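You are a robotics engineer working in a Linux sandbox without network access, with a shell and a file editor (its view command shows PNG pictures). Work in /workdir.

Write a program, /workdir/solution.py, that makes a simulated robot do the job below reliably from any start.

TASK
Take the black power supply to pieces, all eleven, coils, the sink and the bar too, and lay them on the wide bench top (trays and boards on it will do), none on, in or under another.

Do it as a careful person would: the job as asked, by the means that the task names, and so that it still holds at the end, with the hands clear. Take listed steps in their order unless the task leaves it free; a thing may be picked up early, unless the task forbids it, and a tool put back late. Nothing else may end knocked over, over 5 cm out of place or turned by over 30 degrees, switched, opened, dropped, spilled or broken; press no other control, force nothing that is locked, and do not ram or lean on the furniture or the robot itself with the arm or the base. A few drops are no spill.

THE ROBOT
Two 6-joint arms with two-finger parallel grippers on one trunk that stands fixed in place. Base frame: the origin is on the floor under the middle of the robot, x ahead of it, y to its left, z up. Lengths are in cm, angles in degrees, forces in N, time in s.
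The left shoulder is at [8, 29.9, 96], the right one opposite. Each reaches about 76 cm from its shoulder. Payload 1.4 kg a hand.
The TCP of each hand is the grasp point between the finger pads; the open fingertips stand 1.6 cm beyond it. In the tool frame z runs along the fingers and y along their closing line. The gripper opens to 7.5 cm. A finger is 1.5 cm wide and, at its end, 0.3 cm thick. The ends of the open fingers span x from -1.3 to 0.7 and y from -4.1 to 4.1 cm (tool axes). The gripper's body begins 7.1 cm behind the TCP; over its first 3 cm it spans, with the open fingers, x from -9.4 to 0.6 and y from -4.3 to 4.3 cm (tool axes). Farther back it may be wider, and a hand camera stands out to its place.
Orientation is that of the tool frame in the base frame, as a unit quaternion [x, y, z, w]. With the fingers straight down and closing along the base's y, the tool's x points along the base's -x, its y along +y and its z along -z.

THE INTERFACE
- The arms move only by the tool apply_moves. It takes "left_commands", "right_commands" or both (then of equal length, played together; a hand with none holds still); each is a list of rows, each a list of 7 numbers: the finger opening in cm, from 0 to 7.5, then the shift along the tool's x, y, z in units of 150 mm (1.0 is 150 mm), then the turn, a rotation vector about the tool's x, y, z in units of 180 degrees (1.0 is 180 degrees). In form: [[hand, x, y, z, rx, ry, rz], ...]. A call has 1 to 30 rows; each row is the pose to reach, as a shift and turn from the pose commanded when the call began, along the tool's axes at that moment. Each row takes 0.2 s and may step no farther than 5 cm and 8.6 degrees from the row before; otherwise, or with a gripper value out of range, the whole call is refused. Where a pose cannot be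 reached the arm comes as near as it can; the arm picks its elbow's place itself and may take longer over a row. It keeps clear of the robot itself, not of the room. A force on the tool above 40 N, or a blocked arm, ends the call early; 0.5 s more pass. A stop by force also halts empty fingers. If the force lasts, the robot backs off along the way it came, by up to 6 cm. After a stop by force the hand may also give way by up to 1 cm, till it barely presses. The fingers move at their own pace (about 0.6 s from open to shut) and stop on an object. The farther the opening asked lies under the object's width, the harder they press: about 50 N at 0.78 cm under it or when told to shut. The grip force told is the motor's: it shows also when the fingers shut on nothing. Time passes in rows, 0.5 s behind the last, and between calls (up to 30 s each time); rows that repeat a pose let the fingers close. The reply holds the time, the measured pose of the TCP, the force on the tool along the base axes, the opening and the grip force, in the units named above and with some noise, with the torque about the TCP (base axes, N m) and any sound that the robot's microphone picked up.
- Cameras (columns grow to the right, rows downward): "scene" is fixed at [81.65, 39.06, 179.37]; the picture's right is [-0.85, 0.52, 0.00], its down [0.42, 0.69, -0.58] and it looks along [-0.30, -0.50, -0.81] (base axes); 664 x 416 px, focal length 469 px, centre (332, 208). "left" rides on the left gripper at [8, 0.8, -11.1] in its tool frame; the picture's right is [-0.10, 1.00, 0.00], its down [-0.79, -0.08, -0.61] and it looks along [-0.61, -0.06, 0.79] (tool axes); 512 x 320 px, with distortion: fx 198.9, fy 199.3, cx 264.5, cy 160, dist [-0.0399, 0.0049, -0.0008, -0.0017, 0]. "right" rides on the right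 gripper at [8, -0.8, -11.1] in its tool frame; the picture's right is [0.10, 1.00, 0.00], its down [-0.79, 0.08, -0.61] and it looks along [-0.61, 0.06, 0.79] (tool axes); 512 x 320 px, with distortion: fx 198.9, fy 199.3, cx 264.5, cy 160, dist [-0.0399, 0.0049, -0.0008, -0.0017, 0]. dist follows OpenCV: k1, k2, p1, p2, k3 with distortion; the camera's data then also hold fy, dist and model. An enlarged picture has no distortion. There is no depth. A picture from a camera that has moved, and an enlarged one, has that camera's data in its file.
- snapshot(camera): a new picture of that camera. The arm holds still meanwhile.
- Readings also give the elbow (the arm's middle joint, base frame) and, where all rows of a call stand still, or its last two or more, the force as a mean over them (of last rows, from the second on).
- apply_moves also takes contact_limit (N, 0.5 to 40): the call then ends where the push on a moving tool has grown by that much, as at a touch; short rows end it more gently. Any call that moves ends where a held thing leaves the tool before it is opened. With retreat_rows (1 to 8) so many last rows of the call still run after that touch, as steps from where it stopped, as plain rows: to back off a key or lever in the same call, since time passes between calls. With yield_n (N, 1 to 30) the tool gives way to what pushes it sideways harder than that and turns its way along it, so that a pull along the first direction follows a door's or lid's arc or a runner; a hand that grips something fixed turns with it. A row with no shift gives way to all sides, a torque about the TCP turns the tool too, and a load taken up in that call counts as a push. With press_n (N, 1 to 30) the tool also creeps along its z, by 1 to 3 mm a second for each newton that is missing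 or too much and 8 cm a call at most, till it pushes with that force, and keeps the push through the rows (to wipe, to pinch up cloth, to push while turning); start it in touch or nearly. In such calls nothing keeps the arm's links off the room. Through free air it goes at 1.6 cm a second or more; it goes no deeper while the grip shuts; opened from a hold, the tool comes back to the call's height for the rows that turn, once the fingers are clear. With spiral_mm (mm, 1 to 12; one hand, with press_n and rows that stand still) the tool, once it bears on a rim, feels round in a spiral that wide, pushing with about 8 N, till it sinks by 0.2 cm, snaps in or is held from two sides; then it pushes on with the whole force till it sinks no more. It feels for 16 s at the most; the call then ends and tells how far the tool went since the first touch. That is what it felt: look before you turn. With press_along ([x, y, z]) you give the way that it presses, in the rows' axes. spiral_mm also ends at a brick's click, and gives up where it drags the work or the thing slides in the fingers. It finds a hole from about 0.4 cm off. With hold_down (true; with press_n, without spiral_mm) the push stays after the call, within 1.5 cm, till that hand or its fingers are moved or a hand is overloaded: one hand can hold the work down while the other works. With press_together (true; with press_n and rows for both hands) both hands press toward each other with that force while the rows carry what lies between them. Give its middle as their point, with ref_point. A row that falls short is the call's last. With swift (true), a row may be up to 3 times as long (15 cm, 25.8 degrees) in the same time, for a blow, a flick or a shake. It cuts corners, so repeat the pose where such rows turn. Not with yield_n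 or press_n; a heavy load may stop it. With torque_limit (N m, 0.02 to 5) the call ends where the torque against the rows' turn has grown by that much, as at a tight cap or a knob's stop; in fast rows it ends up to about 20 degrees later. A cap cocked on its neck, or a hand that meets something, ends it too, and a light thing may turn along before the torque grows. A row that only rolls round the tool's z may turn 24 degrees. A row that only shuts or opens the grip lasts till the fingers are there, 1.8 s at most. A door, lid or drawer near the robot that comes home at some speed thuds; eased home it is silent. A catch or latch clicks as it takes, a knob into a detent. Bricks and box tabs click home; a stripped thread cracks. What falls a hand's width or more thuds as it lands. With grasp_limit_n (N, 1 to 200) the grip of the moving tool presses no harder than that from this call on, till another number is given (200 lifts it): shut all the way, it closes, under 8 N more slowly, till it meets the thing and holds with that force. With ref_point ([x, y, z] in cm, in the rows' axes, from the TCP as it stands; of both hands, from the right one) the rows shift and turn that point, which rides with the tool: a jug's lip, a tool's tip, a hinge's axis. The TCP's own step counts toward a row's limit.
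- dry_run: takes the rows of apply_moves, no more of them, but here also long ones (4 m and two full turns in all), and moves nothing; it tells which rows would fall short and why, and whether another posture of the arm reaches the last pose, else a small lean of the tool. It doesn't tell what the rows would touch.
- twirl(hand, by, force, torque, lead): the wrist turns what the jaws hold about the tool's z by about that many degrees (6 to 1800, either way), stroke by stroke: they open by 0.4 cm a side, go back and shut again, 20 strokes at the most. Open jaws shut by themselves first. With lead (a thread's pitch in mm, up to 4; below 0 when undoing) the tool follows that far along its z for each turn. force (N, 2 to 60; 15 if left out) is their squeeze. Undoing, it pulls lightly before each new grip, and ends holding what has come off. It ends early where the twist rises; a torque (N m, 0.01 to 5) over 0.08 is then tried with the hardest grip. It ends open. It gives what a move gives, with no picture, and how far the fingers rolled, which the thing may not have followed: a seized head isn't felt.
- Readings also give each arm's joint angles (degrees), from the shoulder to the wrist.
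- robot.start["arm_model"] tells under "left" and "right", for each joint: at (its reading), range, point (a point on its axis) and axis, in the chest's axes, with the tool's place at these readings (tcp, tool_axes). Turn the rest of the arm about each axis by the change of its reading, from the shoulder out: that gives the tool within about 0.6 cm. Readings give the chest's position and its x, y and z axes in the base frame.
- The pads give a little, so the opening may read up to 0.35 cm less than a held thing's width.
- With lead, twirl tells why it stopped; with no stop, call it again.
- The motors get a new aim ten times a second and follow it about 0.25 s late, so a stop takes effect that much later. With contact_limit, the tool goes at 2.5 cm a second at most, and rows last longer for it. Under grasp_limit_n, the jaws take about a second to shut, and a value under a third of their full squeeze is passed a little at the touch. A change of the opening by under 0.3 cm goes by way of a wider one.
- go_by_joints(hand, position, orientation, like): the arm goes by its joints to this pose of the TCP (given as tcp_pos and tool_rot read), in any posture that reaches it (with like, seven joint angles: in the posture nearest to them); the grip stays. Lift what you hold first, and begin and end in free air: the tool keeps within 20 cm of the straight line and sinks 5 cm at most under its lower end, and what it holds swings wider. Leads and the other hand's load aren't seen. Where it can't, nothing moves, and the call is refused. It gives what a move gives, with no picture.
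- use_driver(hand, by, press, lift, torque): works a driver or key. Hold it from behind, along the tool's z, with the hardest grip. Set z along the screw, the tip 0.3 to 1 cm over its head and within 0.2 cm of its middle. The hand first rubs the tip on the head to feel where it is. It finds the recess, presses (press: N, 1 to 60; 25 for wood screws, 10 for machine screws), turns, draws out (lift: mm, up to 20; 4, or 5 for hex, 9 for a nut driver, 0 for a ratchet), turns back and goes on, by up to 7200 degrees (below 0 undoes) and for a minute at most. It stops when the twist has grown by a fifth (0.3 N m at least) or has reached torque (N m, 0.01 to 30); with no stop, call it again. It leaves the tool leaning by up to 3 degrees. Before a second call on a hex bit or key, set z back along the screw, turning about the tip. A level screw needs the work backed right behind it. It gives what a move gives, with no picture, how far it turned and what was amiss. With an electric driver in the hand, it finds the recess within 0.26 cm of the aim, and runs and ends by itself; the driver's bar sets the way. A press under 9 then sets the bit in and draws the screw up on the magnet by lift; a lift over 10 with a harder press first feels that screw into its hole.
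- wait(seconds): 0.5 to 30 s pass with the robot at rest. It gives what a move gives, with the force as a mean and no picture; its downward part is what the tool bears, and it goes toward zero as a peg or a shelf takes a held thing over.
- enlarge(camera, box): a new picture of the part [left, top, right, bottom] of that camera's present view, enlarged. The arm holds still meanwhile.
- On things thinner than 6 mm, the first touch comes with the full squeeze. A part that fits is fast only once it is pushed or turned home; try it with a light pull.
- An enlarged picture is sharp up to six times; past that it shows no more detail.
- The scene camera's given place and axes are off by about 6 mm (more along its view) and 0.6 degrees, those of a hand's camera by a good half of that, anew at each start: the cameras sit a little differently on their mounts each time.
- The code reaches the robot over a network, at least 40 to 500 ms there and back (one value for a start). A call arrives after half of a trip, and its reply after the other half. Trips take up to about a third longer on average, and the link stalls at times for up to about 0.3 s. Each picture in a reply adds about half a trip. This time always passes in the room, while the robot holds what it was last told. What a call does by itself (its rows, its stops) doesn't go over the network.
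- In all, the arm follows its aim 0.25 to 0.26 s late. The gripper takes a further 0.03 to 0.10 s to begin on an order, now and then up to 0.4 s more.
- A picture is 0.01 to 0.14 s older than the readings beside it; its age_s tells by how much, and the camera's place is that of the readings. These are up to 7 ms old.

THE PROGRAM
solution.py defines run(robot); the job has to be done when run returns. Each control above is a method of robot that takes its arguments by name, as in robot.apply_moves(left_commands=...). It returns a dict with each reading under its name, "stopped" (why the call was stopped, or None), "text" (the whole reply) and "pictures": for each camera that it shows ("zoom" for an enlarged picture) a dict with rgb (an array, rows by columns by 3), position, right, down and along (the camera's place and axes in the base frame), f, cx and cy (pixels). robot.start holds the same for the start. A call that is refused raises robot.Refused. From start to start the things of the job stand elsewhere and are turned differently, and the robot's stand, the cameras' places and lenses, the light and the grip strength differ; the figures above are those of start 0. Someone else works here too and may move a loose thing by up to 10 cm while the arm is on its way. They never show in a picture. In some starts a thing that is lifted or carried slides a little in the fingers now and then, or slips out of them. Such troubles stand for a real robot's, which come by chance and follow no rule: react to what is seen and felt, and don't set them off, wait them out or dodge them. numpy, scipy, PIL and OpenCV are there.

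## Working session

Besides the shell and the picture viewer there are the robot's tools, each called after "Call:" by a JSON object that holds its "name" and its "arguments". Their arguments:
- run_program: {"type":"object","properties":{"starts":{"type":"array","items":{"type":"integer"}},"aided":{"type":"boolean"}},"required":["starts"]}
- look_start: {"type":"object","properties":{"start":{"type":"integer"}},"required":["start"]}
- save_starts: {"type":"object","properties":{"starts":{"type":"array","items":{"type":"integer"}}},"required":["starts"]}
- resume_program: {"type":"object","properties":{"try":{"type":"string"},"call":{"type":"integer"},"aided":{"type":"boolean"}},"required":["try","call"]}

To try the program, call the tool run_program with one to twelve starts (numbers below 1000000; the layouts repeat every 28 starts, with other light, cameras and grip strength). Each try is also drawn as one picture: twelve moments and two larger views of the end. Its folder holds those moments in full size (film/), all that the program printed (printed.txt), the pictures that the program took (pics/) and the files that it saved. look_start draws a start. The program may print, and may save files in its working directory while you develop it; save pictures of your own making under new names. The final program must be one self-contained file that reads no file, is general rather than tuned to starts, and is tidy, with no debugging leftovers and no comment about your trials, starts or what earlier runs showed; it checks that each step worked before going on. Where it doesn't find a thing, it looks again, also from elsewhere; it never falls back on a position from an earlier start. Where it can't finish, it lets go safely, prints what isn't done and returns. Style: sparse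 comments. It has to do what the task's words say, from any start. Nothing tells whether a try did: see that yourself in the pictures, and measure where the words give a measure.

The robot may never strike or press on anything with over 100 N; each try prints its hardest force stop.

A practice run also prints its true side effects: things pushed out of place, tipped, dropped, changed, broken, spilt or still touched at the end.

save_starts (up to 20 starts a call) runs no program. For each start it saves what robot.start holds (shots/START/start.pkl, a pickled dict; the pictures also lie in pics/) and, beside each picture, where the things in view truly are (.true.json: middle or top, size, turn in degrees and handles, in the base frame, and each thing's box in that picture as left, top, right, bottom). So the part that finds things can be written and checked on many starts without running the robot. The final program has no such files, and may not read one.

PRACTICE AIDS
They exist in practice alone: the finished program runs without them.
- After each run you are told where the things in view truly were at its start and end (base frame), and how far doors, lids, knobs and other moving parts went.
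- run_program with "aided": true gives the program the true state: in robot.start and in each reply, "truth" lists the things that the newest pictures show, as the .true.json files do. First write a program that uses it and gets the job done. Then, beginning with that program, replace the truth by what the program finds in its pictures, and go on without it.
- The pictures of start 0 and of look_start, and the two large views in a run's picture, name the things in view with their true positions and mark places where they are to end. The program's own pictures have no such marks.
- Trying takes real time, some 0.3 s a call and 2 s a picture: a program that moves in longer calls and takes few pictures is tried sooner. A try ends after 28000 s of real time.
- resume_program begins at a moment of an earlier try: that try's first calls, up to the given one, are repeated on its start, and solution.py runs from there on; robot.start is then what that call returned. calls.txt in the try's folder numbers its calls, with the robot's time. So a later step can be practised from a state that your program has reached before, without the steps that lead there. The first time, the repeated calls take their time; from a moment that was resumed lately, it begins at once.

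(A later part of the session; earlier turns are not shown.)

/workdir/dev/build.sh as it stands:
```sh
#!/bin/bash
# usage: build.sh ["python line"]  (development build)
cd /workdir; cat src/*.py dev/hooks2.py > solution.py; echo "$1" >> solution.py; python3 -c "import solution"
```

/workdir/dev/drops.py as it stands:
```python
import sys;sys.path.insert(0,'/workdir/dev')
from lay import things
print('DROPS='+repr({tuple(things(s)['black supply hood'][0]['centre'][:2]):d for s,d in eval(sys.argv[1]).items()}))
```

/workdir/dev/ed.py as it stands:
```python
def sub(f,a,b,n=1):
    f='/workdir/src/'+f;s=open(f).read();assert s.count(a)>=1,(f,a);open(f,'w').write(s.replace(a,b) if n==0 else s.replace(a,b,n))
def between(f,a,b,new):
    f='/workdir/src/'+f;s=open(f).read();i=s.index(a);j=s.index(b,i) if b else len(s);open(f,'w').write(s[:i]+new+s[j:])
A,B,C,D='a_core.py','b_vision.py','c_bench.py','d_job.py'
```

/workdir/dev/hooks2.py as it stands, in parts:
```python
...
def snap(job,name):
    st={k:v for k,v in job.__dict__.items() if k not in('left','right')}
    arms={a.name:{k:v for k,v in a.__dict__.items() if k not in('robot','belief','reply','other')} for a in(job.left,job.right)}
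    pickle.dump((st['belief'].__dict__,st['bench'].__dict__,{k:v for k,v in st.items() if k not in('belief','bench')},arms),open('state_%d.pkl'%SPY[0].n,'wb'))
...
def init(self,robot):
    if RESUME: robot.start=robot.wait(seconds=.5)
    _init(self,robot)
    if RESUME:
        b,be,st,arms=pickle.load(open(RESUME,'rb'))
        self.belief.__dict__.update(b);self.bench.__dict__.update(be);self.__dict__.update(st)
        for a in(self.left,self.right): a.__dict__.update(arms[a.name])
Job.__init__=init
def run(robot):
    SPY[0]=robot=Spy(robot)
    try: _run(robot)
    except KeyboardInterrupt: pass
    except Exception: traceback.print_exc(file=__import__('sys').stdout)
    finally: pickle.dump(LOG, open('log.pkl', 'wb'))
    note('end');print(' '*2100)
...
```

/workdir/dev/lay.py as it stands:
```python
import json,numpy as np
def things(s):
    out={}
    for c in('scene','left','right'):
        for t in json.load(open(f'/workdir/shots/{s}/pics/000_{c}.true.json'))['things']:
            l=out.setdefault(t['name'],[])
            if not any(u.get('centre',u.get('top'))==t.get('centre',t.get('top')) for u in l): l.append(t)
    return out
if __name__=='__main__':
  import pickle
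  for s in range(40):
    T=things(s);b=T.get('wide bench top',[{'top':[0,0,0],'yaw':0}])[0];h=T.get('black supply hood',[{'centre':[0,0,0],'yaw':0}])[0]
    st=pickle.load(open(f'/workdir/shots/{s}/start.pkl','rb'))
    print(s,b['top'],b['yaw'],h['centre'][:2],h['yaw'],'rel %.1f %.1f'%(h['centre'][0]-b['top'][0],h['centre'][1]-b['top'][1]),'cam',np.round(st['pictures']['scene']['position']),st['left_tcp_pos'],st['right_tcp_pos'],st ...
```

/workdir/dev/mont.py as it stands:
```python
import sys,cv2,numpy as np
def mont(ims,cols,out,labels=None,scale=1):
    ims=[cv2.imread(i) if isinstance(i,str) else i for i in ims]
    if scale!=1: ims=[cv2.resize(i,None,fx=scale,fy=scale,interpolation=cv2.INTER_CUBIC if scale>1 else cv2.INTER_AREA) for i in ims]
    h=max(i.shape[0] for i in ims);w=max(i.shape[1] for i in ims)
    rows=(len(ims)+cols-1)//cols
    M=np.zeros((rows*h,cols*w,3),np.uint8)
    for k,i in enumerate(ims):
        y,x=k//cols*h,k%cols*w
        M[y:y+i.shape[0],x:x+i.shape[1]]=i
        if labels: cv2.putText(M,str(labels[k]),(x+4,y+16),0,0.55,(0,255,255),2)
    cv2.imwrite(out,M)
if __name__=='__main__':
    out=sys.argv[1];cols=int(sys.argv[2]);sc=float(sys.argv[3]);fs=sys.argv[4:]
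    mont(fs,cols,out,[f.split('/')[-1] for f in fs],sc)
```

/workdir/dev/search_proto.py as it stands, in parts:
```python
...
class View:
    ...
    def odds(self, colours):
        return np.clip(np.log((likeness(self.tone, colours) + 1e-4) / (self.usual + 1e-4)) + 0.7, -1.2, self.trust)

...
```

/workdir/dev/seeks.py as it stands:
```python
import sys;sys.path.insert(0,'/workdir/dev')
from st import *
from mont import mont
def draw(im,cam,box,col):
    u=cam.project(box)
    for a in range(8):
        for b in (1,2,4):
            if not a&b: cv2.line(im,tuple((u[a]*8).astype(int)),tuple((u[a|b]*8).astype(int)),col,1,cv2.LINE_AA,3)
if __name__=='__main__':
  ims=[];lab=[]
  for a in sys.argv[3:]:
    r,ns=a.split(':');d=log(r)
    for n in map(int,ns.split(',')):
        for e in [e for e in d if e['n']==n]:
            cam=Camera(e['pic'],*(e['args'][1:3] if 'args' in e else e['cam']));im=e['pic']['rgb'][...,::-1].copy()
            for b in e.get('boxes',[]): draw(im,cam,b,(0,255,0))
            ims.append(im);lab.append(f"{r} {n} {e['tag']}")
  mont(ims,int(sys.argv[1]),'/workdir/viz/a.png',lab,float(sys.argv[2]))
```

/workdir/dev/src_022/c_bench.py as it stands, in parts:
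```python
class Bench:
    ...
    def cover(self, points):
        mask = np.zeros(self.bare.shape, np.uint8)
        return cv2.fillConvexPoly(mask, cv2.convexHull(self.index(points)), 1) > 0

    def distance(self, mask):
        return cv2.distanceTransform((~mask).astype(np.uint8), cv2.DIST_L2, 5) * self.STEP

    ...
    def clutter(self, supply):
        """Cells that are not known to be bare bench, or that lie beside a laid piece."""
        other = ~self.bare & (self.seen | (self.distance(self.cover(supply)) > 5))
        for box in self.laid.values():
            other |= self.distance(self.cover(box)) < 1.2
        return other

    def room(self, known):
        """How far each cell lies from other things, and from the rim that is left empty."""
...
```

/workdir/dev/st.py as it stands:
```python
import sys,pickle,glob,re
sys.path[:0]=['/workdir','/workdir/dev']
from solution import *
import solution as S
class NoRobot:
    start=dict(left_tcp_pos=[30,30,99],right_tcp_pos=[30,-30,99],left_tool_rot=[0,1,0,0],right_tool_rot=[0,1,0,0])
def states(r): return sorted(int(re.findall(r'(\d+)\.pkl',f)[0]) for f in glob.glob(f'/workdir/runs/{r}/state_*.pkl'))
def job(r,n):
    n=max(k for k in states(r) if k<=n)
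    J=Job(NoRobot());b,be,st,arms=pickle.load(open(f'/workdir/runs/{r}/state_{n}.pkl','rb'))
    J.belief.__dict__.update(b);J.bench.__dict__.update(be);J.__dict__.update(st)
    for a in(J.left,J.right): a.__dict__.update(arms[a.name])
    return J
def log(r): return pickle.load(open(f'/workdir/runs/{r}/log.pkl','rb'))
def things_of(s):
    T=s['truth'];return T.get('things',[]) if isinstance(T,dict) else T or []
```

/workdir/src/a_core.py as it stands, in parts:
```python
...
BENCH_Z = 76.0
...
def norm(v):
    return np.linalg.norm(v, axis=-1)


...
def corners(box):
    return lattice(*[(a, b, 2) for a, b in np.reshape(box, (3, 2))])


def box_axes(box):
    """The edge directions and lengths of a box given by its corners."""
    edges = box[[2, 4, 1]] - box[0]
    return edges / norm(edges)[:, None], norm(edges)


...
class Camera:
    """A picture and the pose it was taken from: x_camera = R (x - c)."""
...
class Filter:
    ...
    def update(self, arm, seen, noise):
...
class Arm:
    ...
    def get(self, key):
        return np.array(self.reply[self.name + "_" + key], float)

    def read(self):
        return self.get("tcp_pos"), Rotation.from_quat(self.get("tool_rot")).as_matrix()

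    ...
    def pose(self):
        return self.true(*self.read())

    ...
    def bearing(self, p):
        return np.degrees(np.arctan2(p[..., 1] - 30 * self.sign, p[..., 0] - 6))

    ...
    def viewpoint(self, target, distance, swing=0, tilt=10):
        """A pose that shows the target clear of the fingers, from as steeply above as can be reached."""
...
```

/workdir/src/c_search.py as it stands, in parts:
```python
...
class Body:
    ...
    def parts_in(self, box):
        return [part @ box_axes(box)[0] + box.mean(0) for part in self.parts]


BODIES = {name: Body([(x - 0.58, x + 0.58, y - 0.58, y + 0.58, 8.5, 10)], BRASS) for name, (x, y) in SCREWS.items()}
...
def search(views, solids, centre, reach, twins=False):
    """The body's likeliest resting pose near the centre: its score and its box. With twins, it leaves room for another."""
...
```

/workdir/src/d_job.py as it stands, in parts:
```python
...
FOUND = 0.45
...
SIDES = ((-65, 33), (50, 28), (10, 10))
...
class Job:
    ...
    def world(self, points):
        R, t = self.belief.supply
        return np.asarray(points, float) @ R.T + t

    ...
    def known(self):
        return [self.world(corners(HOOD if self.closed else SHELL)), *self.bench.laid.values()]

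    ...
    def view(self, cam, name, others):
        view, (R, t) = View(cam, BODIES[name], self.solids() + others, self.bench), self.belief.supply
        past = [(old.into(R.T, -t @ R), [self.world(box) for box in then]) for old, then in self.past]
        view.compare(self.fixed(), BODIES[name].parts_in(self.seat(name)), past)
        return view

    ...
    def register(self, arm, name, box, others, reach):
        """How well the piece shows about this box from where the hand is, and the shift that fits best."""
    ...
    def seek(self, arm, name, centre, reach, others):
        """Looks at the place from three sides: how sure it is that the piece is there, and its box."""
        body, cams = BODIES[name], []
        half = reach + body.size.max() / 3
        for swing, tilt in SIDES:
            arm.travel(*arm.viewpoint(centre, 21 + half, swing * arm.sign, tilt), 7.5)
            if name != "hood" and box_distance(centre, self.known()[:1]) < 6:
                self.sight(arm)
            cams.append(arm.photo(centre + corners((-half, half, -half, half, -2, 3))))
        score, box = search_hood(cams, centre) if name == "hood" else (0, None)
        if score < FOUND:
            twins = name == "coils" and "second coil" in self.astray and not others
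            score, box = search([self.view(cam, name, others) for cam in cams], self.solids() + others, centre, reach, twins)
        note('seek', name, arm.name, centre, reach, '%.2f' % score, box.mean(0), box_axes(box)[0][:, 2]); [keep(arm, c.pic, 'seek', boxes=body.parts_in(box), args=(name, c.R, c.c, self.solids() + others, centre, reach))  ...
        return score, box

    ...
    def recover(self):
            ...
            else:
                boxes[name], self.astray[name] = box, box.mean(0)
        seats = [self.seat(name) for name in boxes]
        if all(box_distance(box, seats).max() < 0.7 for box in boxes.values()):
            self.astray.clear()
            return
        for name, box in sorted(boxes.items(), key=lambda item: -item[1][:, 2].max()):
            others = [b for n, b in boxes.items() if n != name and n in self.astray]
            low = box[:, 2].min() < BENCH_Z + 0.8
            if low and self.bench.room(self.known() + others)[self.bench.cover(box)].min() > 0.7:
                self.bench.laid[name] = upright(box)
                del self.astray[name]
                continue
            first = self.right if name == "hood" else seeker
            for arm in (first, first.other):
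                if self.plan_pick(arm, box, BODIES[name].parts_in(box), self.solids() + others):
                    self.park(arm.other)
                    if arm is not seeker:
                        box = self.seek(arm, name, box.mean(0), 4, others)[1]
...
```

Call:
{"name": "run_program", "arguments": {"starts": [18,22,9,5,2,14], "aided": true}}

```text
start 18: the program ran to its end; ended at 527 s after 305 calls; force stops 0; side effects: st board is still touched; picture: runs/023_start18/film.png
truly, at the start (base frame, cm): wide bench top top [65.0, 3.0, 76.0], turned -90.0 degrees; black supply chassis middle [53.8, 22.9, 80.1], turned -72.0 degrees; supply circuit board middle [55.7, 23.5, 78.7], turned -72.0 degrees; dusty supply fan middle [47.7, 24.0, 80.2], turned -72.0 degrees; black supply hood middle [53.8, 22.9, 81.4], turned -72.0 degrees; brass hood screw middle [58.2, 29.5, 84.9], turned -72.0 degrees; brass hood screw middle [49.5, 16.2, 84.9], turned -72.0 degrees
truly, at the end (base frame, cm): wide bench top top [65.0, 3.0, 76.0], turned -90.0 degrees; black supply chassis middle [53.1, 13.5, 80.1], turned -97.0 degrees; supply circuit board middle [55.1, 13.2, 78.7], turned -97.0 degrees; comb heat sink middle [54.5, 9.1, 79.4], turned -97.0 degrees; dusty supply fan middle [52.9, 56.4, 80.0], turned -18.0 degrees; leaved steel core middle [48.9, 9.7, 78.8], turned -97.0 degrees; taped choke coil middle [49.1, 11.0, 79.3], turned -97.0 degrees; taped choke coil middle [48.8, 8.5, 79.3], turned -97.0 degrees; leaved steel bar middle [48.9, 9.7, 81.9], turned -97.0 degrees; black supply hood middle [57.5, -39.8, 81.1], turned 112.0 degrees; brass hood screw middle [56.8, 23.2, 76.7], turned -88.0 degrees; brass hood screw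 middle [50.3, 61.9, 76.7], turned 178.0 degrees; pliers middle [80.4, -7.8, 76.8], turned -15.0 degrees; thumb screw middle [79.2, 20.0, 84.9], turned -90.0 degrees; dead supply board middle [84.5, 15.0, 79.2], turned -90.0 degrees; supply hood middle [85.0, 15.0, 80.4], turned -90.0 degrees
truly, parts that move: supply rocker switch turns from -11 (shut) to 11 (open) degrees: -11 at the start, -11 to -11 on the way, -11 at the end; scrap scale tare button slides from 0 (shut) to 2 (open) mm: -0 at the start, -0 to -0 on the way, -0 at the end; supply fan wheel turns from 0 (shut) to 360 (open) degrees: 0 at the start, 0 to 0 on the way, 0 at the end
_,st['bench'].__dict__,{k:v for k,v in st.items() if k not in('belief','bench')},arms),open('state_%d.pkl'%SPY[0].n,'wb'))
    ~~~~~~~~~~~^^^^^^^^^^^^^^^^^^^^^^^^^^^^^^^^^^^^^^^^^^^^^^^^^^^^^^^^^^^^^^^^^^^^^^^^^^^^^^^^^^^^^^^^^^^^^^^^^^^^^^^^^^^^^^^^^^^^^^^^^^^^^^^^^^^^^^^^^^^^^^^^
_pickle.PicklingError: Can't pickle <class '<run_path>.Camera'>: import of module '<run_path>' failed
[305 527] end

start 22: the program ran to its end; ended at 380 s after 240 calls; force stops 0; side effects: st board is still touched; picture: runs/023_start22/film.png
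truly, at the start (base frame, cm): wide bench top top [65.0, -12.0, 76.0], turned -90.0 degrees; black supply chassis middle [52.6, 10.7, 80.1], turned -100.0 degrees; dusty supply fan middle [47.7, 14.6, 80.2], turned -100.0 degrees; black supply hood middle [52.6, 10.7, 81.4], turned -100.0 degrees; brass hood screw middle [59.6, 14.5, 84.9], turned -100.0 degrees
truly, at the end (base frame, cm): wide bench top top [65.0, -12.0, 76.0], turned -90.0 degrees; black supply chassis middle [52.6, 10.5, 80.1], turned -99.0 degrees; supply circuit board middle [54.6, 10.2, 78.7], turned -99.0 degrees; comb heat sink middle [54.0, 6.1, 79.4], turned -99.0 degrees; dusty supply fan middle [55.1, 46.7, 80.0], turned -19.0 degrees; leaved steel core middle [48.4, 6.8, 78.8], turned -99.0 degrees; taped choke coil middle [48.6, 8.1, 79.3], turned -99.0 degrees; taped choke coil middle [48.2, 5.6, 79.3], turned -99.0 degrees; leaved steel bar middle [48.4, 6.8, 81.9], turned -99.0 degrees; black supply hood middle [58.0, -36.5, 81.1], turned 110.0 degrees; brass hood screw middle [62.6, 48.8, 77.1], turned 17.0 degrees; brass hood screw middle [50.7, 27.7, 76.7], turned -150.0 degrees; dust brush middle [75.0, 23.0, 76.8], turned -86.0 degrees; scrap scale tare button middle [75.4, 41.0, 77.9], slid to -0.0 (shut 0.0, open 0.2); dead supply board middle [84.5, 0.0, 79.2], turned -90.0 degrees; sponge middle [84.0, 12.0, 77.6]
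truly, parts that move: scrap scale tare button slides from 0 (shut) to 2 (open) mm: -0 at the start, -0 to -0 on the way, -0 at the end; supply rocker switch turns from -11 (shut) to 11 (open) degrees: -11 at the start, -11 to -11 on the way, -11 at the end; supply fan wheel turns from 0 (shut) to 360 (open) degrees: 0 at the start, 0 to 0 on the way, 0 at the end
_,st['bench'].__dict__,{k:v for k,v in st.items() if k not in('belief','bench')},arms),open('state_%d.pkl'%SPY[0].n,'wb'))
    ~~~~~~~~~~~^^^^^^^^^^^^^^^^^^^^^^^^^^^^^^^^^^^^^^^^^^^^^^^^^^^^^^^^^^^^^^^^^^^^^^^^^^^^^^^^^^^^^^^^^^^^^^^^^^^^^^^^^^^^^^^^^^^^^^^^^^^^^^^^^^^^^^^^^^^^^^^^
_pickle.PicklingError: Can't pickle <class '<run_path>.Camera'>: import of module '<run_path>' failed
[240 380] end

start 9: the program ran to its end; ended at 360 s after 227 calls; force stops 0; side effects: st board is still touched; picture: runs/023_start9/film.png
truly, at the start (base frame, cm): wide bench top top [60.0, -2.0, 76.0], turned -90.0 degrees; black supply chassis middle [52.4, 22.4, 80.1], turned -116.0 degrees; dusty supply fan middle [48.8, 27.5, 80.2], turned -116.0 degrees; black supply hood middle [52.4, 22.4, 81.4], turned -116.0 degrees; brass hood screw middle [60.2, 24.1, 84.9], turned -116.0 degrees; brass hood screw middle [44.7, 20.7, 84.9], turned -116.0 degrees
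truly, at the end (base frame, cm): black supply chassis middle [48.0, 3.6, 80.1], turned -99.0 degrees; supply circuit board middle [50.0, 3.3, 78.7], turned -99.0 degrees; comb heat sink middle [49.3, -0.9, 79.4], turned -99.0 degrees; dusty supply fan middle [45.3, 6.9, 80.0], turned -94.0 degrees; leaved steel core middle [43.8, -0.1, 78.8], turned -99.0 degrees; taped choke coil middle [44.0, 1.2, 79.3], turned -99.0 degrees; taped choke coil middle [43.6, -1.3, 79.3], turned -99.0 degrees; leaved steel bar middle [43.8, -0.1, 81.9], turned -99.0 degrees; black supply hood middle [51.4, -47.3, 81.1], turned 179.0 degrees; brass hood screw middle [44.7, 56.9, 77.1], turned 6.0 degrees; brass hood screw middle [50.3, 52.6, 77.1], turned 170.0 degrees; pliers middle [75.4, -12.8, 76.8], turned -15.0 degrees; choke core middle [70.6, -24.7, 77.8], turned -125.0 degrees; copper coil middle [71.6, -23.9, 77.8], turned -125.0 degrees; copper coil middle [70.2, -26.0, 77.8], turned -125.0 degrees; thumb screw middle [74.2, 15.0, 84.9], turned -90.0 degrees
truly, parts that move: scrap scale tare button slides from 0 (shut) to 2 (open) mm: -0 at the start, -0 to -0 on the way, -0 at the end; supply rocker switch turns from -11 (shut) to 11 (open) degrees: -11 at the start, -11 to -11 on the way, -11 at the end; supply fan wheel turns from 0 (shut) to 360 (open) degrees: 0 at the start, 0 to 0 on the way, 0 at the end
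_,st['bench'].__dict__,{k:v for k,v in st.items() if k not in('belief','bench')},arms),open('state_%d.pkl'%SPY[0].n,'wb'))
    ~~~~~~~~~~~^^^^^^^^^^^^^^^^^^^^^^^^^^^^^^^^^^^^^^^^^^^^^^^^^^^^^^^^^^^^^^^^^^^^^^^^^^^^^^^^^^^^^^^^^^^^^^^^^^^^^^^^^^^^^^^^^^^^^^^^^^^^^^^^^^^^^^^^^^^^^^^^
_pickle.PicklingError: Can't pickle <class '<run_path>.Camera'>: import of module '<run_path>' failed
[227 360] end

start 5: the program ran to its end; ended at 504 s after 240 calls; force stops 0; side effects: st board is still touched; picture: runs/023_start5/film.png
truly, at the start (base frame, cm): wide bench top top [50.0, -12.0, 76.0], turned -90.0 degrees; black supply chassis middle [40.2, 12.9, 80.1], turned -94.0 degrees; supply circuit board middle [42.2, 12.8, 78.7], turned -94.0 degrees; dusty supply fan middle [34.9, 16.3, 80.2], turned -94.0 degrees; black supply hood middle [40.2, 12.9, 81.4], turned -94.0 degrees; brass hood screw middle [46.7, 17.4, 84.9], turned -94.0 degrees; brass hood screw middle [33.6, 8.4, 84.9], turned -94.0 degrees; dust brush middle [60.0, 23.0, 76.8], turned -86.0 degrees; scrap scale tare button middle [60.4, 41.0, 77.9], slid to -0.0 (shut 0.0, open 0.2); thumb screw middle [64.2, 5.0, 84.9], turned -90.0 degrees; mended supply connector middle [67.5, 31.0, 76.5], turned 0.0 degrees; start bridge middle [67.5, 33.0, 76.5], turned 0.0 degrees; sleeved loom middle [68.9, 24.6, 76.8]; supply rocker switch middle [72.4, 21.6, 80.6], turned to -11.0 degrees (shut -11.0, open 11.0)
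truly, at the end (base frame, cm): wide bench top top [50.0, -12.0, 76.0], turned -90.0 degrees; black supply chassis middle [42.0, 2.7, 80.1], turned -100.0 degrees; supply circuit board middle [44.0, 2.4, 78.7], turned -100.0 degrees; comb heat sink middle [43.2, -1.8, 79.4], turned -100.0 degrees; dusty supply fan middle [37.2, 48.6, 80.0], turned 0.0 degrees; leaved steel core middle [37.7, -0.9, 78.8], turned -100.0 degrees; taped choke coil middle [37.9, 0.3, 79.3], turned -100.0 degrees; taped choke coil middle [37.5, -2.1, 79.3], turned -100.0 degrees; leaved steel bar middle [37.7, -0.9, 81.9], turned -100.0 degrees; black supply hood middle [42.8, -55.7, 81.1], turned 177.0 degrees; brass hood screw middle [47.8, 48.9, 77.1], turned -19.0 degrees; brass hood screw middle [43.8, 48.1, 77.1], turned 170.0 degrees; thumb screw middle [64.2, 5.0, 84.9], turned -90.0 degrees; supply hood middle [70.0, 0.0, 80.4], turned -90.0 degrees; pliers middle [65.4, -22.8, 76.8], turned -15.0 degrees; dead power supply middle [69.5, 0.0, 80.1], turned -90.0 degrees
truly, parts that move: scrap scale tare button slides from 0 (shut) to 2 (open) mm: -0 at the start, -0 to -0 on the way, -0 at the end; supply rocker switch turns from -11 (shut) to 11 (open) degrees: -11 at the start, -11 to -11 on the way, -11 at the end
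_,st['bench'].__dict__,{k:v for k,v in st.items() if k not in('belief','bench')},arms),open('state_%d.pkl'%SPY[0].n,'wb'))
    ~~~~~~~~~~~^^^^^^^^^^^^^^^^^^^^^^^^^^^^^^^^^^^^^^^^^^^^^^^^^^^^^^^^^^^^^^^^^^^^^^^^^^^^^^^^^^^^^^^^^^^^^^^^^^^^^^^^^^^^^^^^^^^^^^^^^^^^^^^^^^^^^^^^^^^^^^^^
_pickle.PicklingError: Can't pickle <class '<run_path>.Camera'>: import of module '<run_path>' failed
[240 503] end

start 2: the program ran to its end; ended at 524 s after 229 calls; force stops 0; side effects: st chassis is still touched; picture: runs/023_start2/film.png
truly, at the start (base frame, cm): wide bench top top [50.0, -2.0, 76.0], turned -90.0 degrees; black supply chassis middle [45.1, 5.7, 80.1], turned -43.0 degrees; dusty supply fan middle [39.2, 3.7, 80.2], turned -43.0 degrees; black supply hood middle [45.1, 5.7, 81.4], turned -43.0 degrees; brass hood screw middle [45.7, 13.6, 84.9], turned -43.0 degrees; brass hood screw middle [44.6, -2.2, 84.9], turned -43.0 degrees; choke core middle [60.6, -24.7, 77.8], turned -125.0 degrees; copper coil middle [60.2, -26.0, 77.8], turned -125.0 degrees; copper coil middle [61.6, -23.9, 77.8], turned -125.0 degrees; pliers middle [65.4, -12.8, 76.8], turned -15.0 degrees; steel yoke middle [63.1, -26.5, 77.8], turned -125.0 degrees; dust brush middle [60.0, 33.0, 76.8], turned -86.0 degrees; copper coil middle [61.5, -32.9, 77.8], turned -70.0 degrees; supply hood middle [70.0, 10.0, 80.4], turned -90.0 degrees; choke core middle [61.5, -34.2, 77.8], turned -70.0 degrees; copper coil middle [62.3, -35.2, 77.8], turned -70.0 degrees
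truly, at the end (base frame, cm): wide bench top top [50.0, -2.0, 76.0], turned -90.0 degrees; black supply chassis middle [42.7, 1.9, 80.1], turned -97.0 degrees; supply circuit board middle [44.7, 1.6, 78.7], turned -97.0 degrees; comb heat sink middle [44.2, -2.6, 79.4], turned -97.0 degrees; dusty supply fan middle [37.6, 5.5, 80.2], turned -97.0 degrees; leaved steel core middle [38.6, -2.0, 78.8], turned -97.0 degrees; taped choke coil middle [38.8, -0.7, 79.3], turned -97.0 degrees; taped choke coil middle [38.4, -3.2, 79.3], turned -97.0 degrees; leaved steel bar middle [38.6, -2.0, 81.9], turned -97.0 degrees; black supply hood middle [43.1, -18.3, 81.1], turned -96.0 degrees; brass hood screw middle [46.8, 13.8, 76.7], turned 25.0 degrees; brass hood screw middle [42.3, 53.7, 77.1], turned -167.0 degrees; pliers middle [65.4, -12.8, 76.8], turned -15.0 degrees; thumb screw middle [64.2, 15.0, 84.9], turned -90.0 degrees; supply hood middle [70.0, 10.0, 80.4], turned -90.0 degrees; dead supply board middle [69.5, 10.0, 79.2], turned -90.0 degrees
truly, parts that move: scrap scale tare button slides from 0 (shut) to 2 (open) mm: -0 at the start, -0 to -0 on the way, -0 at the end; supply rocker switch turns from -11 (shut) to 11 (open) degrees: -11 at the start, -11 to -11 on the way, -11 at the end; supply fan wheel turns from 0 (shut) to 360 (open) degrees: 0 at the start, 0 to 0 on the way, 0 at the end
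_,st['bench'].__dict__,{k:v for k,v in st.items() if k not in('belief','bench')},arms),open('state_%d.pkl'%SPY[0].n,'wb'))
    ~~~~~~~~~~~^^^^^^^^^^^^^^^^^^^^^^^^^^^^^^^^^^^^^^^^^^^^^^^^^^^^^^^^^^^^^^^^^^^^^^^^^^^^^^^^^^^^^^^^^^^^^^^^^^^^^^^^^^^^^^^^^^^^^^^^^^^^^^^^^^^^^^^^^^^^^^^^
_pickle.PicklingError: Can't pickle <class '<run_path>.Camera'>: import of module '<run_path>' failed
[229 524] end

start 14: the program ran to its end; ended at 463 s after 237 calls; force stops 0; side effects: st board is still touched; picture: runs/023_start14/film.png
truly, at the start (base frame, cm): wide bench top top [55.0, -7.0, 76.0], turned -90.0 degrees; black supply chassis middle [46.4, -1.6, 80.1], turned -89.0 degrees; dusty supply fan middle [40.8, 1.3, 80.2], turned -89.0 degrees; black supply hood middle [46.4, -1.6, 81.4], turned -89.0 degrees; brass hood screw middle [52.5, 3.5, 84.9], turned -89.0 degrees; brass hood screw middle [40.2, -6.7, 84.9], turned -89.0 degrees; choke core middle [65.6, -29.7, 77.8], turned -125.0 degrees; copper coil middle [65.2, -31.0, 77.8], turned -125.0 degrees
truly, at the end (base frame, cm): wide bench top top [55.0, -7.0, 76.0], turned -90.0 degrees; black supply chassis middle [44.3, -0.7, 80.1], turned -97.0 degrees; supply circuit board middle [46.3, -0.9, 78.7], turned -97.0 degrees; comb heat sink middle [45.8, -5.1, 79.4], turned -97.0 degrees; dusty supply fan middle [42.4, 19.8, 80.0], turned -66.0 degrees; leaved steel core middle [40.2, -4.5, 78.8], turned -97.0 degrees; taped choke coil middle [40.3, -3.3, 79.3], turned -97.0 degrees; taped choke coil middle [40.1, -5.8, 79.3], turned -97.0 degrees; leaved steel bar middle [40.2, -4.5, 81.9], turned -97.0 degrees; black supply hood middle [47.5, -52.2, 81.1], turned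 -176.0 degrees; brass hood screw middle [51.7, 46.2, 77.1], turned 47.0 degrees; brass hood screw middle [43.3, 26.8, 76.7], turned -6.0 degrees; pliers middle [70.4, -17.8, 76.8], turned -15.0 degrees; dust brush middle [65.0, 28.0, 76.8], turned -86.0 degrees; choke core middle [65.6, -29.7, 77.8], turned -125.0 degrees; copper coil middle [66.6, -28.9, 77.8], turned -125.0 degrees
truly, parts that move: scrap scale tare button slides from 0 (shut) to 2 (open) mm: -0 at the start, -0 to -0 on the way, -0 at the end; supply fan wheel turns from 0 (shut) to 360 (open) degrees: 0 at the start, 0 to 0 on the way, 0 at the end; supply rocker switch turns from -11 (shut) to 11 (open) degrees: -11 at the start, -11 to -11 on the way, -11 at the end
_,st['bench'].__dict__,{k:v for k,v in st.items() if k not in('belief','bench')},arms),open('state_%d.pkl'%SPY[0].n,'wb'))
    ~~~~~~~~~~~^^^^^^^^^^^^^^^^^^^^^^^^^^^^^^^^^^^^^^^^^^^^^^^^^^^^^^^^^^^^^^^^^^^^^^^^^^^^^^^^^^^^^^^^^^^^^^^^^^^^^^^^^^^^^^^^^^^^^^^^^^^^^^^^^^^^^^^^^^^^^^^^
_pickle.PicklingError: Can't pickle <class '<run_path>.Camera'>: import of module '<run_path>' failed
[237 463] end
```

```bash
cd /workdir && python3 - <<'E'
s=open('dev/hooks2.py').read()
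s=s.replace("    arms={a.name:","    st['past']=[((c.pic,c.R,c.c),b) for c,b in job.past]\n    arms={a.name:")
s=s.replace("self.__dict__.update(st)\n","self.__dict__.update(st);self.past=[(Camera(*c),b) for c,b in st.get('past',[])]\n")
s=s.replace("traceback.print_exc(file=__import__('sys').stdout)","print('Error',traceback.format_exc()[-900:])")
open('dev/hooks2.py','w').write(s)
s=open('dev/st.py').read()
s=s.replace("J.__dict__.update(st)\n","J.__dict__.update(st);J.past=[(Camera(*c),b) for c,b in st.get('past',[])]\n")
open('dev/st.py','w').write(s)
E
cat > dev/rec.sh <<'E'
#!/bin/bash
# drops, troubles and recoveries of a run
for d in runs/$1*; do echo "-- ${d#runs/} $(grep -E '^Done|^Not done' $d/printed.txt | cut -c1-60)"; grep -E "TROUBLE|DROP|\] seek|\] pick|>>|Error|short by|register.* (-|0\.[0-6])[0-9.]* \[" $d/printed.txt | grep -vE "heard: pop(, pop)?$" | sed -E "s/\['step:[0-9]+', //; s/; the commanded pose.*//; s/'//g; s/, approached as far as the arm can: row [0-9]+//; s/ \(1 is at the shoulder\)//; s/TROUBLE/!/; s/the force on the tool changed by as much as was asked/contact/; s/^\[([0-9]+) [0-9]+\]/\1/; s/ +/ /g; s/(seek [a-z ]+) \[[^]]*\]/\1/; s/([0-9]\.[0-9])[0-9]+([] ])/\1\2/g" | cut -c1-${2:-120} | head -${3:-16}; done
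E
chmod +x dev/rec.sh; dev/rec.sh 023
```

```text
-- 023_start14 
151 >> stopped in row 22 (left hand): the held thing left the tool
151 ! it slipped unscrew:1495, lay:1404, check_hold:1235] w 0.0 7.5
163 seek near screw left 13 1.6 [45.1 27.6 76.5] [-0.0 -1. 0.0]
169 seek near screw left 4 1.6 [44.9 27.6 76.4 ] [-0.0 -1. -0.0]
235 DROP fan [43.7 20.2 89.8]
237 ! it slipped take_out:1572, lay:1404, check_hold:1235] w 0.0 0.03
 note(!,e,[f.name+:%d%f.lineno for f in traceback.extract_tb(e.__traceback__)[1:]],w,self.left.width,self.right.width);s
_pickle.PicklingError: Cant pickle <class <run_path>.Camera>: import of module <run_path> failed
-- 023_start18 
102 DROP far screw [58.8 23.0 90.5]
103 >> heard: thud
104 ! it slipped unscrew:1495, lay:1404, check_hold:1235] w 0.0 7.52
117 seek far screw left 13 0.1 [56.7 23.0 76.5] [ 0.0 -0. 1. ]
126 seek far screw left 13 -0.0 [46.3 11.0 78.1] [-0.0 -0.0 1. ]
132 seek far screw left 13 0.2 [80.4 24.7 76.9] [ 0. -0. -1.]
138 seek far screw left 13 -0.5 [73.3 44.7 77.0] [-0.7 0.2 0.5]
144 seek far screw left 13 -0.3 [39.4 30.7 76.8] [0. 0. 1.]
153 seek far screw left 13 0.1 [46.1 10.7 78.3] [-0.9 0.2 0.3]
162 seek far screw left 13 0.0 [46.6 11.0 77.8] [0.0 0.1 0.9]
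168 seek far screw left 13 -0.2 [60.3 6.1 76.5] [-0. -0. 1.]
220 register near screw 0.2 [ 0.1 -1.5 0. ]
227 seek near screw left 13 1.5 [50.3 62. 76.4] [ 0.1 -0.9 0.0]
233 seek near screw left 4 1.6 [50.4 61.8 76.5] [1. 0.0 0.0]
_pickle.PicklingError: Cant pickle <class <run_path>.Camera>: import of module <run_path> failed
-- 023_start2 
76 DROP far screw [48.6 8.0 90.5]
77 >> heard: thud
78 ! it slipped unscrew:1495, lay:1404, check_hold:1235] w 0.0 7.52
91 seek far screw left 13 1.5 [46.5 14.0 76.4] [ 0.0 -1. 0.0]
100 seek far screw left 4 1.6 [46.4 14.0 76.3] [ 1. -0.0 0.0]
181 >> heard: thud
181 >> stopped in row 15 (right hand): the held thing left the tool
181 ! it slipped lift_hood:1522, lay:1404, check_hold:1235] w 7.5 0.0
192 seek hood right 13 0.8 [ 39.7 -24.3 81.0] [0.0 0. 1. ]
198 seek hood right 13 0.8 [ 39.6 -24.2 81.1] [ 0. -0. 1.]
204 seek hood right 13 0.4 [30.2 0.4 74.6] [-0.6 -0.6 0.4]
210 seek hood right 4 0.8 [ 39.6 -24.2 81.1 ] [ 0.0 -0. 1. ]
229 ! the supply is not held down take_out:1551, hold_down:1316] w 7.5 0.0
 note(!,e,[f.name+:%d%f.lineno for f in traceback.extract_tb(e.__traceback__)[1:]],w,self.left.width,self.right.width);s
_pickle.PicklingError: Cant pickle <class <run_path>.Camera>: import of module <run_path> failed
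-- 023_start22 
148 DROP near screw [48.3 29.1 89.1]
149 >> heard: thud
150 ! it slipped unscrew:1495, lay:1404, check_hold:1235] w 0.0 7.49
161 seek near screw left 13 1.6 [49.5 27.5 76.5] [-0.8 -0.5 -0.0]
167 seek near screw left 4 1.5 [49.5 27.5 76.5 ] [ 0.9 -0.0 -0.0]
_pickle.PicklingError: Cant pickle <class <run_path>.Camera>: import of module <run_path> failed
-- 023_start5 
162 DROP hood [ 41.0 -16.5 97.1]
163 >> heard: thud
164 ! it slipped lift_hood:1522, lay:1404, check_hold:1235] w 7.4 0.0
174 seek hood right 13 0.8 [ 41.0 -17.0 81.0] [ 0.0 -0. 1. ]
180 seek hood right 13 0.4 [ 40.2 -15.5 81.9] [-0.3 0.0 -0.9]
186 seek hood right 4 0.8 [ 40.9 -17.0 81.0] [0. 0.0 1. ]
187 pick hood right 9.0 [ 40.7 -16.8 86.3] up [0. 0. 1.] along [ 0.1 -0.1 -0.9] width 3.199999999999999
_pickle.PicklingError: Cant pickle <class <run_path>.Camera>: import of module <run_path> failed
-- 023_start9 
225 DROP fan [43.4 8.2 88.5]
227 ! it slipped take_out:1571, lift:1393, check_hold:1235] w 0.0 0.0
 note(!,e,[f.name+:%d%f.lineno for f in traceback.extract_tb(e.__traceback__)[1:]],w,self.left.width,self.right.width);s
_pickle.PicklingError: Cant pickle <class <run_path>.Camera>: import of module <run_path> failed
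```

```bash
cd /workdir && cat > dev/odds.py <<'E'
import sys,time;sys.path.insert(0,'/workdir/dev')
from seeks import *
# odds.py [-s] RUN:n ... : the logged seek again, with its odds maps
ims=[];again='-s' in sys.argv
for a in [a for a in sys.argv[1:] if a!='-s']:
    r,n=a.split(':');J=job(r,int(n));d=log(r);es=[e for e in d if e['n']==int(n) and e['tag']=='seek'];J.belief.x=es[0]['x']
    name,_,_,solids,centre,reach=es[0]['args'];others=solids[len(J.solids()):]
    vs=[J.view(Camera(e['pic'],*e['args'][1:3]),name,others) for e in es];bs=es[0]['boxes']
    key={'coils':'coil','second coil':'coil','board':'circuit','hood':'black supply hood','far screw':'brass','near screw':'brass'}.get(name,name)
    tru={tuple(t['centre']):(t['yaw'],t['tilt']) for e in d if abs(e['n']-int(n))<12 for t in things_of(e) if key in t['name']}
    ch=[t['centre'] for e in d[::-1] if e['n']<=int(n) for t in things_of(e) if 'chassis' in t['name']][0];off=np.r_[J.belief.x[42:44]-ch[:2],0]
    if again:
        s,box=search(vs,solids,centre,reach,name=='coils' and 'second coil' in J.astray and not others);bs=BODIES[name].parts_in(box);print(a,name,'%.2f'%s,box.mean(0),box_axes(box)[0][:,2])
    print('   truth',[(np.array(k)+off,v) for k,v in tru.items()])
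    for v in vs:
        im=v.cam.pic['rgb'][...,::-1].copy()
        for b in bs: draw(im,v.cam,b,(0,255,0))
        ims+=[im,cv2.cvtColor(cv2.resize(((v.odds[0]+2)*63).astype(np.uint8),None,fx=2,fy=2),cv2.COLOR_GRAY2BGR)]
mont(ims,6,'/workdir/viz/a.png',None,0.6)
E
python3 dev/odds.py 023_start18:117 023_start18:132
```

```text
   truth [(array([57.05, 23.08, 76.7 ]), (-88.0, 90)), (array([46.45,  9.68, 84.9 ]), (-99.0, 0))]
   truth [(array([57.06, 23.09, 76.7 ]), (-88.0, 90)), (array([46.46,  9.69, 84.9 ]), (-99.0, 0))]
```

View /workdir/viz/a.png

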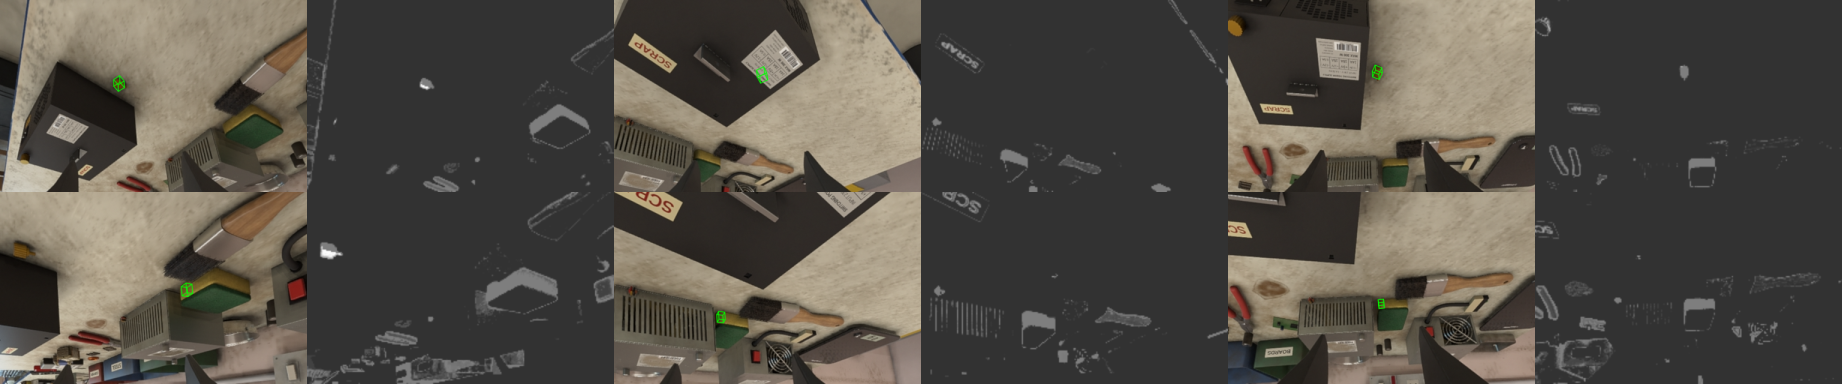

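```bash
cd /workdir && cat > /tmp/t.py <<'E'
import sys;sys.path.insert(0,'/workdir/dev')
from seeks import *
ims=[]
for r,n in (('023_start18',117),('023_start2',91),('023_start22',230),('022_start1',330),('022_start9',330),('022_start12',330)):
    J=job(r,n);B=J.bench;im=np.dstack([B.bare*150+B.seen*60]*3).astype(np.uint8);im[B.clutter(J.solids()[0]),2]=200;im=cv2.resize(im,None,fx=2,fy=2,interpolation=0)
    for c in J.known(): cv2.polylines(im,[cv2.convexHull(((c[:,:2]-[B.X0,B.Y0])*4).astype(np.int32))],True,(0,255,0))
    ims.append(np.ascontiguousarray(im.transpose(1,0,2)[::-1,::-1][40:300]))
mont(ims,2,'viz/a.png',None,1)
J=job('023_start18',117);a=J.left
for c in ([58,23,79],[53,13.5,79],[48,4,79],[55,45,79]):
  c=np.array(c,float)
  for d in (36,30,25):
    o=[]
    for sw,ti in SIDES:
        p,R=a.viewpoint(c,d,sw,ti);v=p+R@a.cam_at-c;o.append((round(np.degrees(np.arccos(v[2]/norm(v)))),round(np.degrees(np.arctan2(-v[1],-v[0]))-a.bearing(c))))
    print(c,d,o)
E
python3 /tmp/t.py
```

```text
[58. 23. 79.] 36 [(42, -49), (46, 50), (34, 10)]
[58. 23. 79.] 30 [(51, -65), (40, 50), (34, 10)]
[58. 23. 79.] 25 [(42, -65), (40, 50), (34, 10)]
[53.  13.5 79. ] 36 [(39, -49), (43, 50), (31, 10)]
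[53.  13.5 79. ] 30 [(42, -65), (34, 50), (31, 10)]
[53.  13.5 79. ] 25 [(33, -65), (34, 50), (31, 10)]
[48.  4. 79.] 36 [(39, -49), (40, 50), (31, 10)]
[48.  4. 79.] 30 [(39, -65), (34, 50), (28, 10)]
[48.  4. 79.] 25 [(33, -65), (31, 50), (28, 10)]
[55. 45. 79.] 36 [(42, -49), (43, 50), (34, 10)]
[55. 45. 79.] 30 [(48, -65), (37, 50), (31, 10)]
[55. 45. 79.] 25 [(39, -65), (37, 50), (31, 10)]
```

View /workdir/viz/a.png

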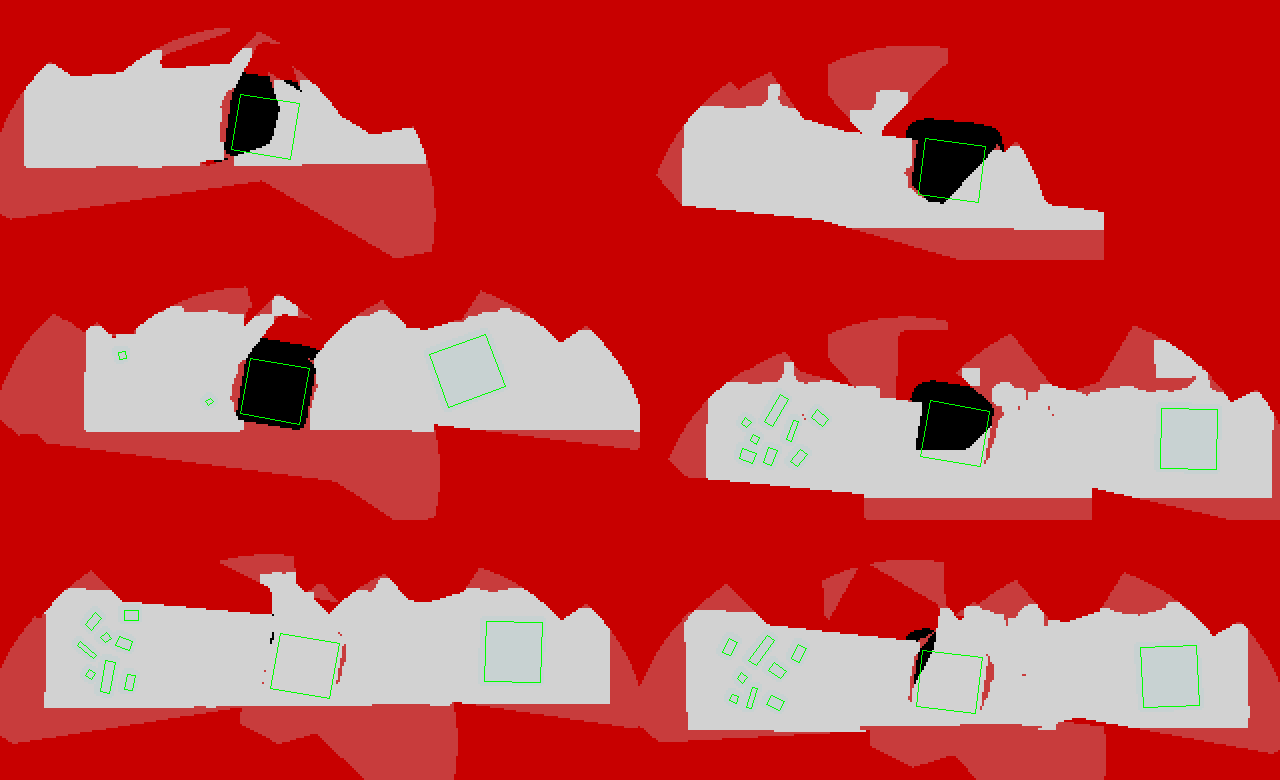

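```bash
cd /workdir && python3 - <<'E'
import sys;sys.path.insert(0,'/workdir/dev')
from ed import *
sub(C,"other = ~self.bare & (self.seen | (self.distance(self.cover(supply)) > 5))","other = ~self.bare & (self.distance(self.cover(supply)) > 5)")
sub(D,"TAB = (","HOLDER_ROOM = (0, 22, -16, 9, 0, 1)\nTAB = (")
sub(D,'''            low = box[:, 2].min() < BENCH_Z + 0.8
            if low and self.bench.room(self.known() + others)[self.bench.cover(box)].min() > 0.7:
''','''            taken = self.known() + others + [self.world(corners(HOLDER_ROOM))] * ("board" in self.seated)
            if box[:, 2].min() < BENCH_Z + 0.8 and self.bench.room(taken)[self.bench.cover(box)].min() > 0.7:
''')
sub(D,"        if score < FOUND:\n            twins","        if score < 0.52:\n            twins")
E
dev/build.sh "$(python3 dev/drops.py "{18:{'sink':6,'board':8},22:{'bar':3,'core':12},9:{'fan':3,'coils':30,'board':25},5:{'sink':14,'second coil':8},2:{'bar':16,'coils':7},14:{'fan':25,'sink':30,'core':4}}")"
```

```text
(no output)
```

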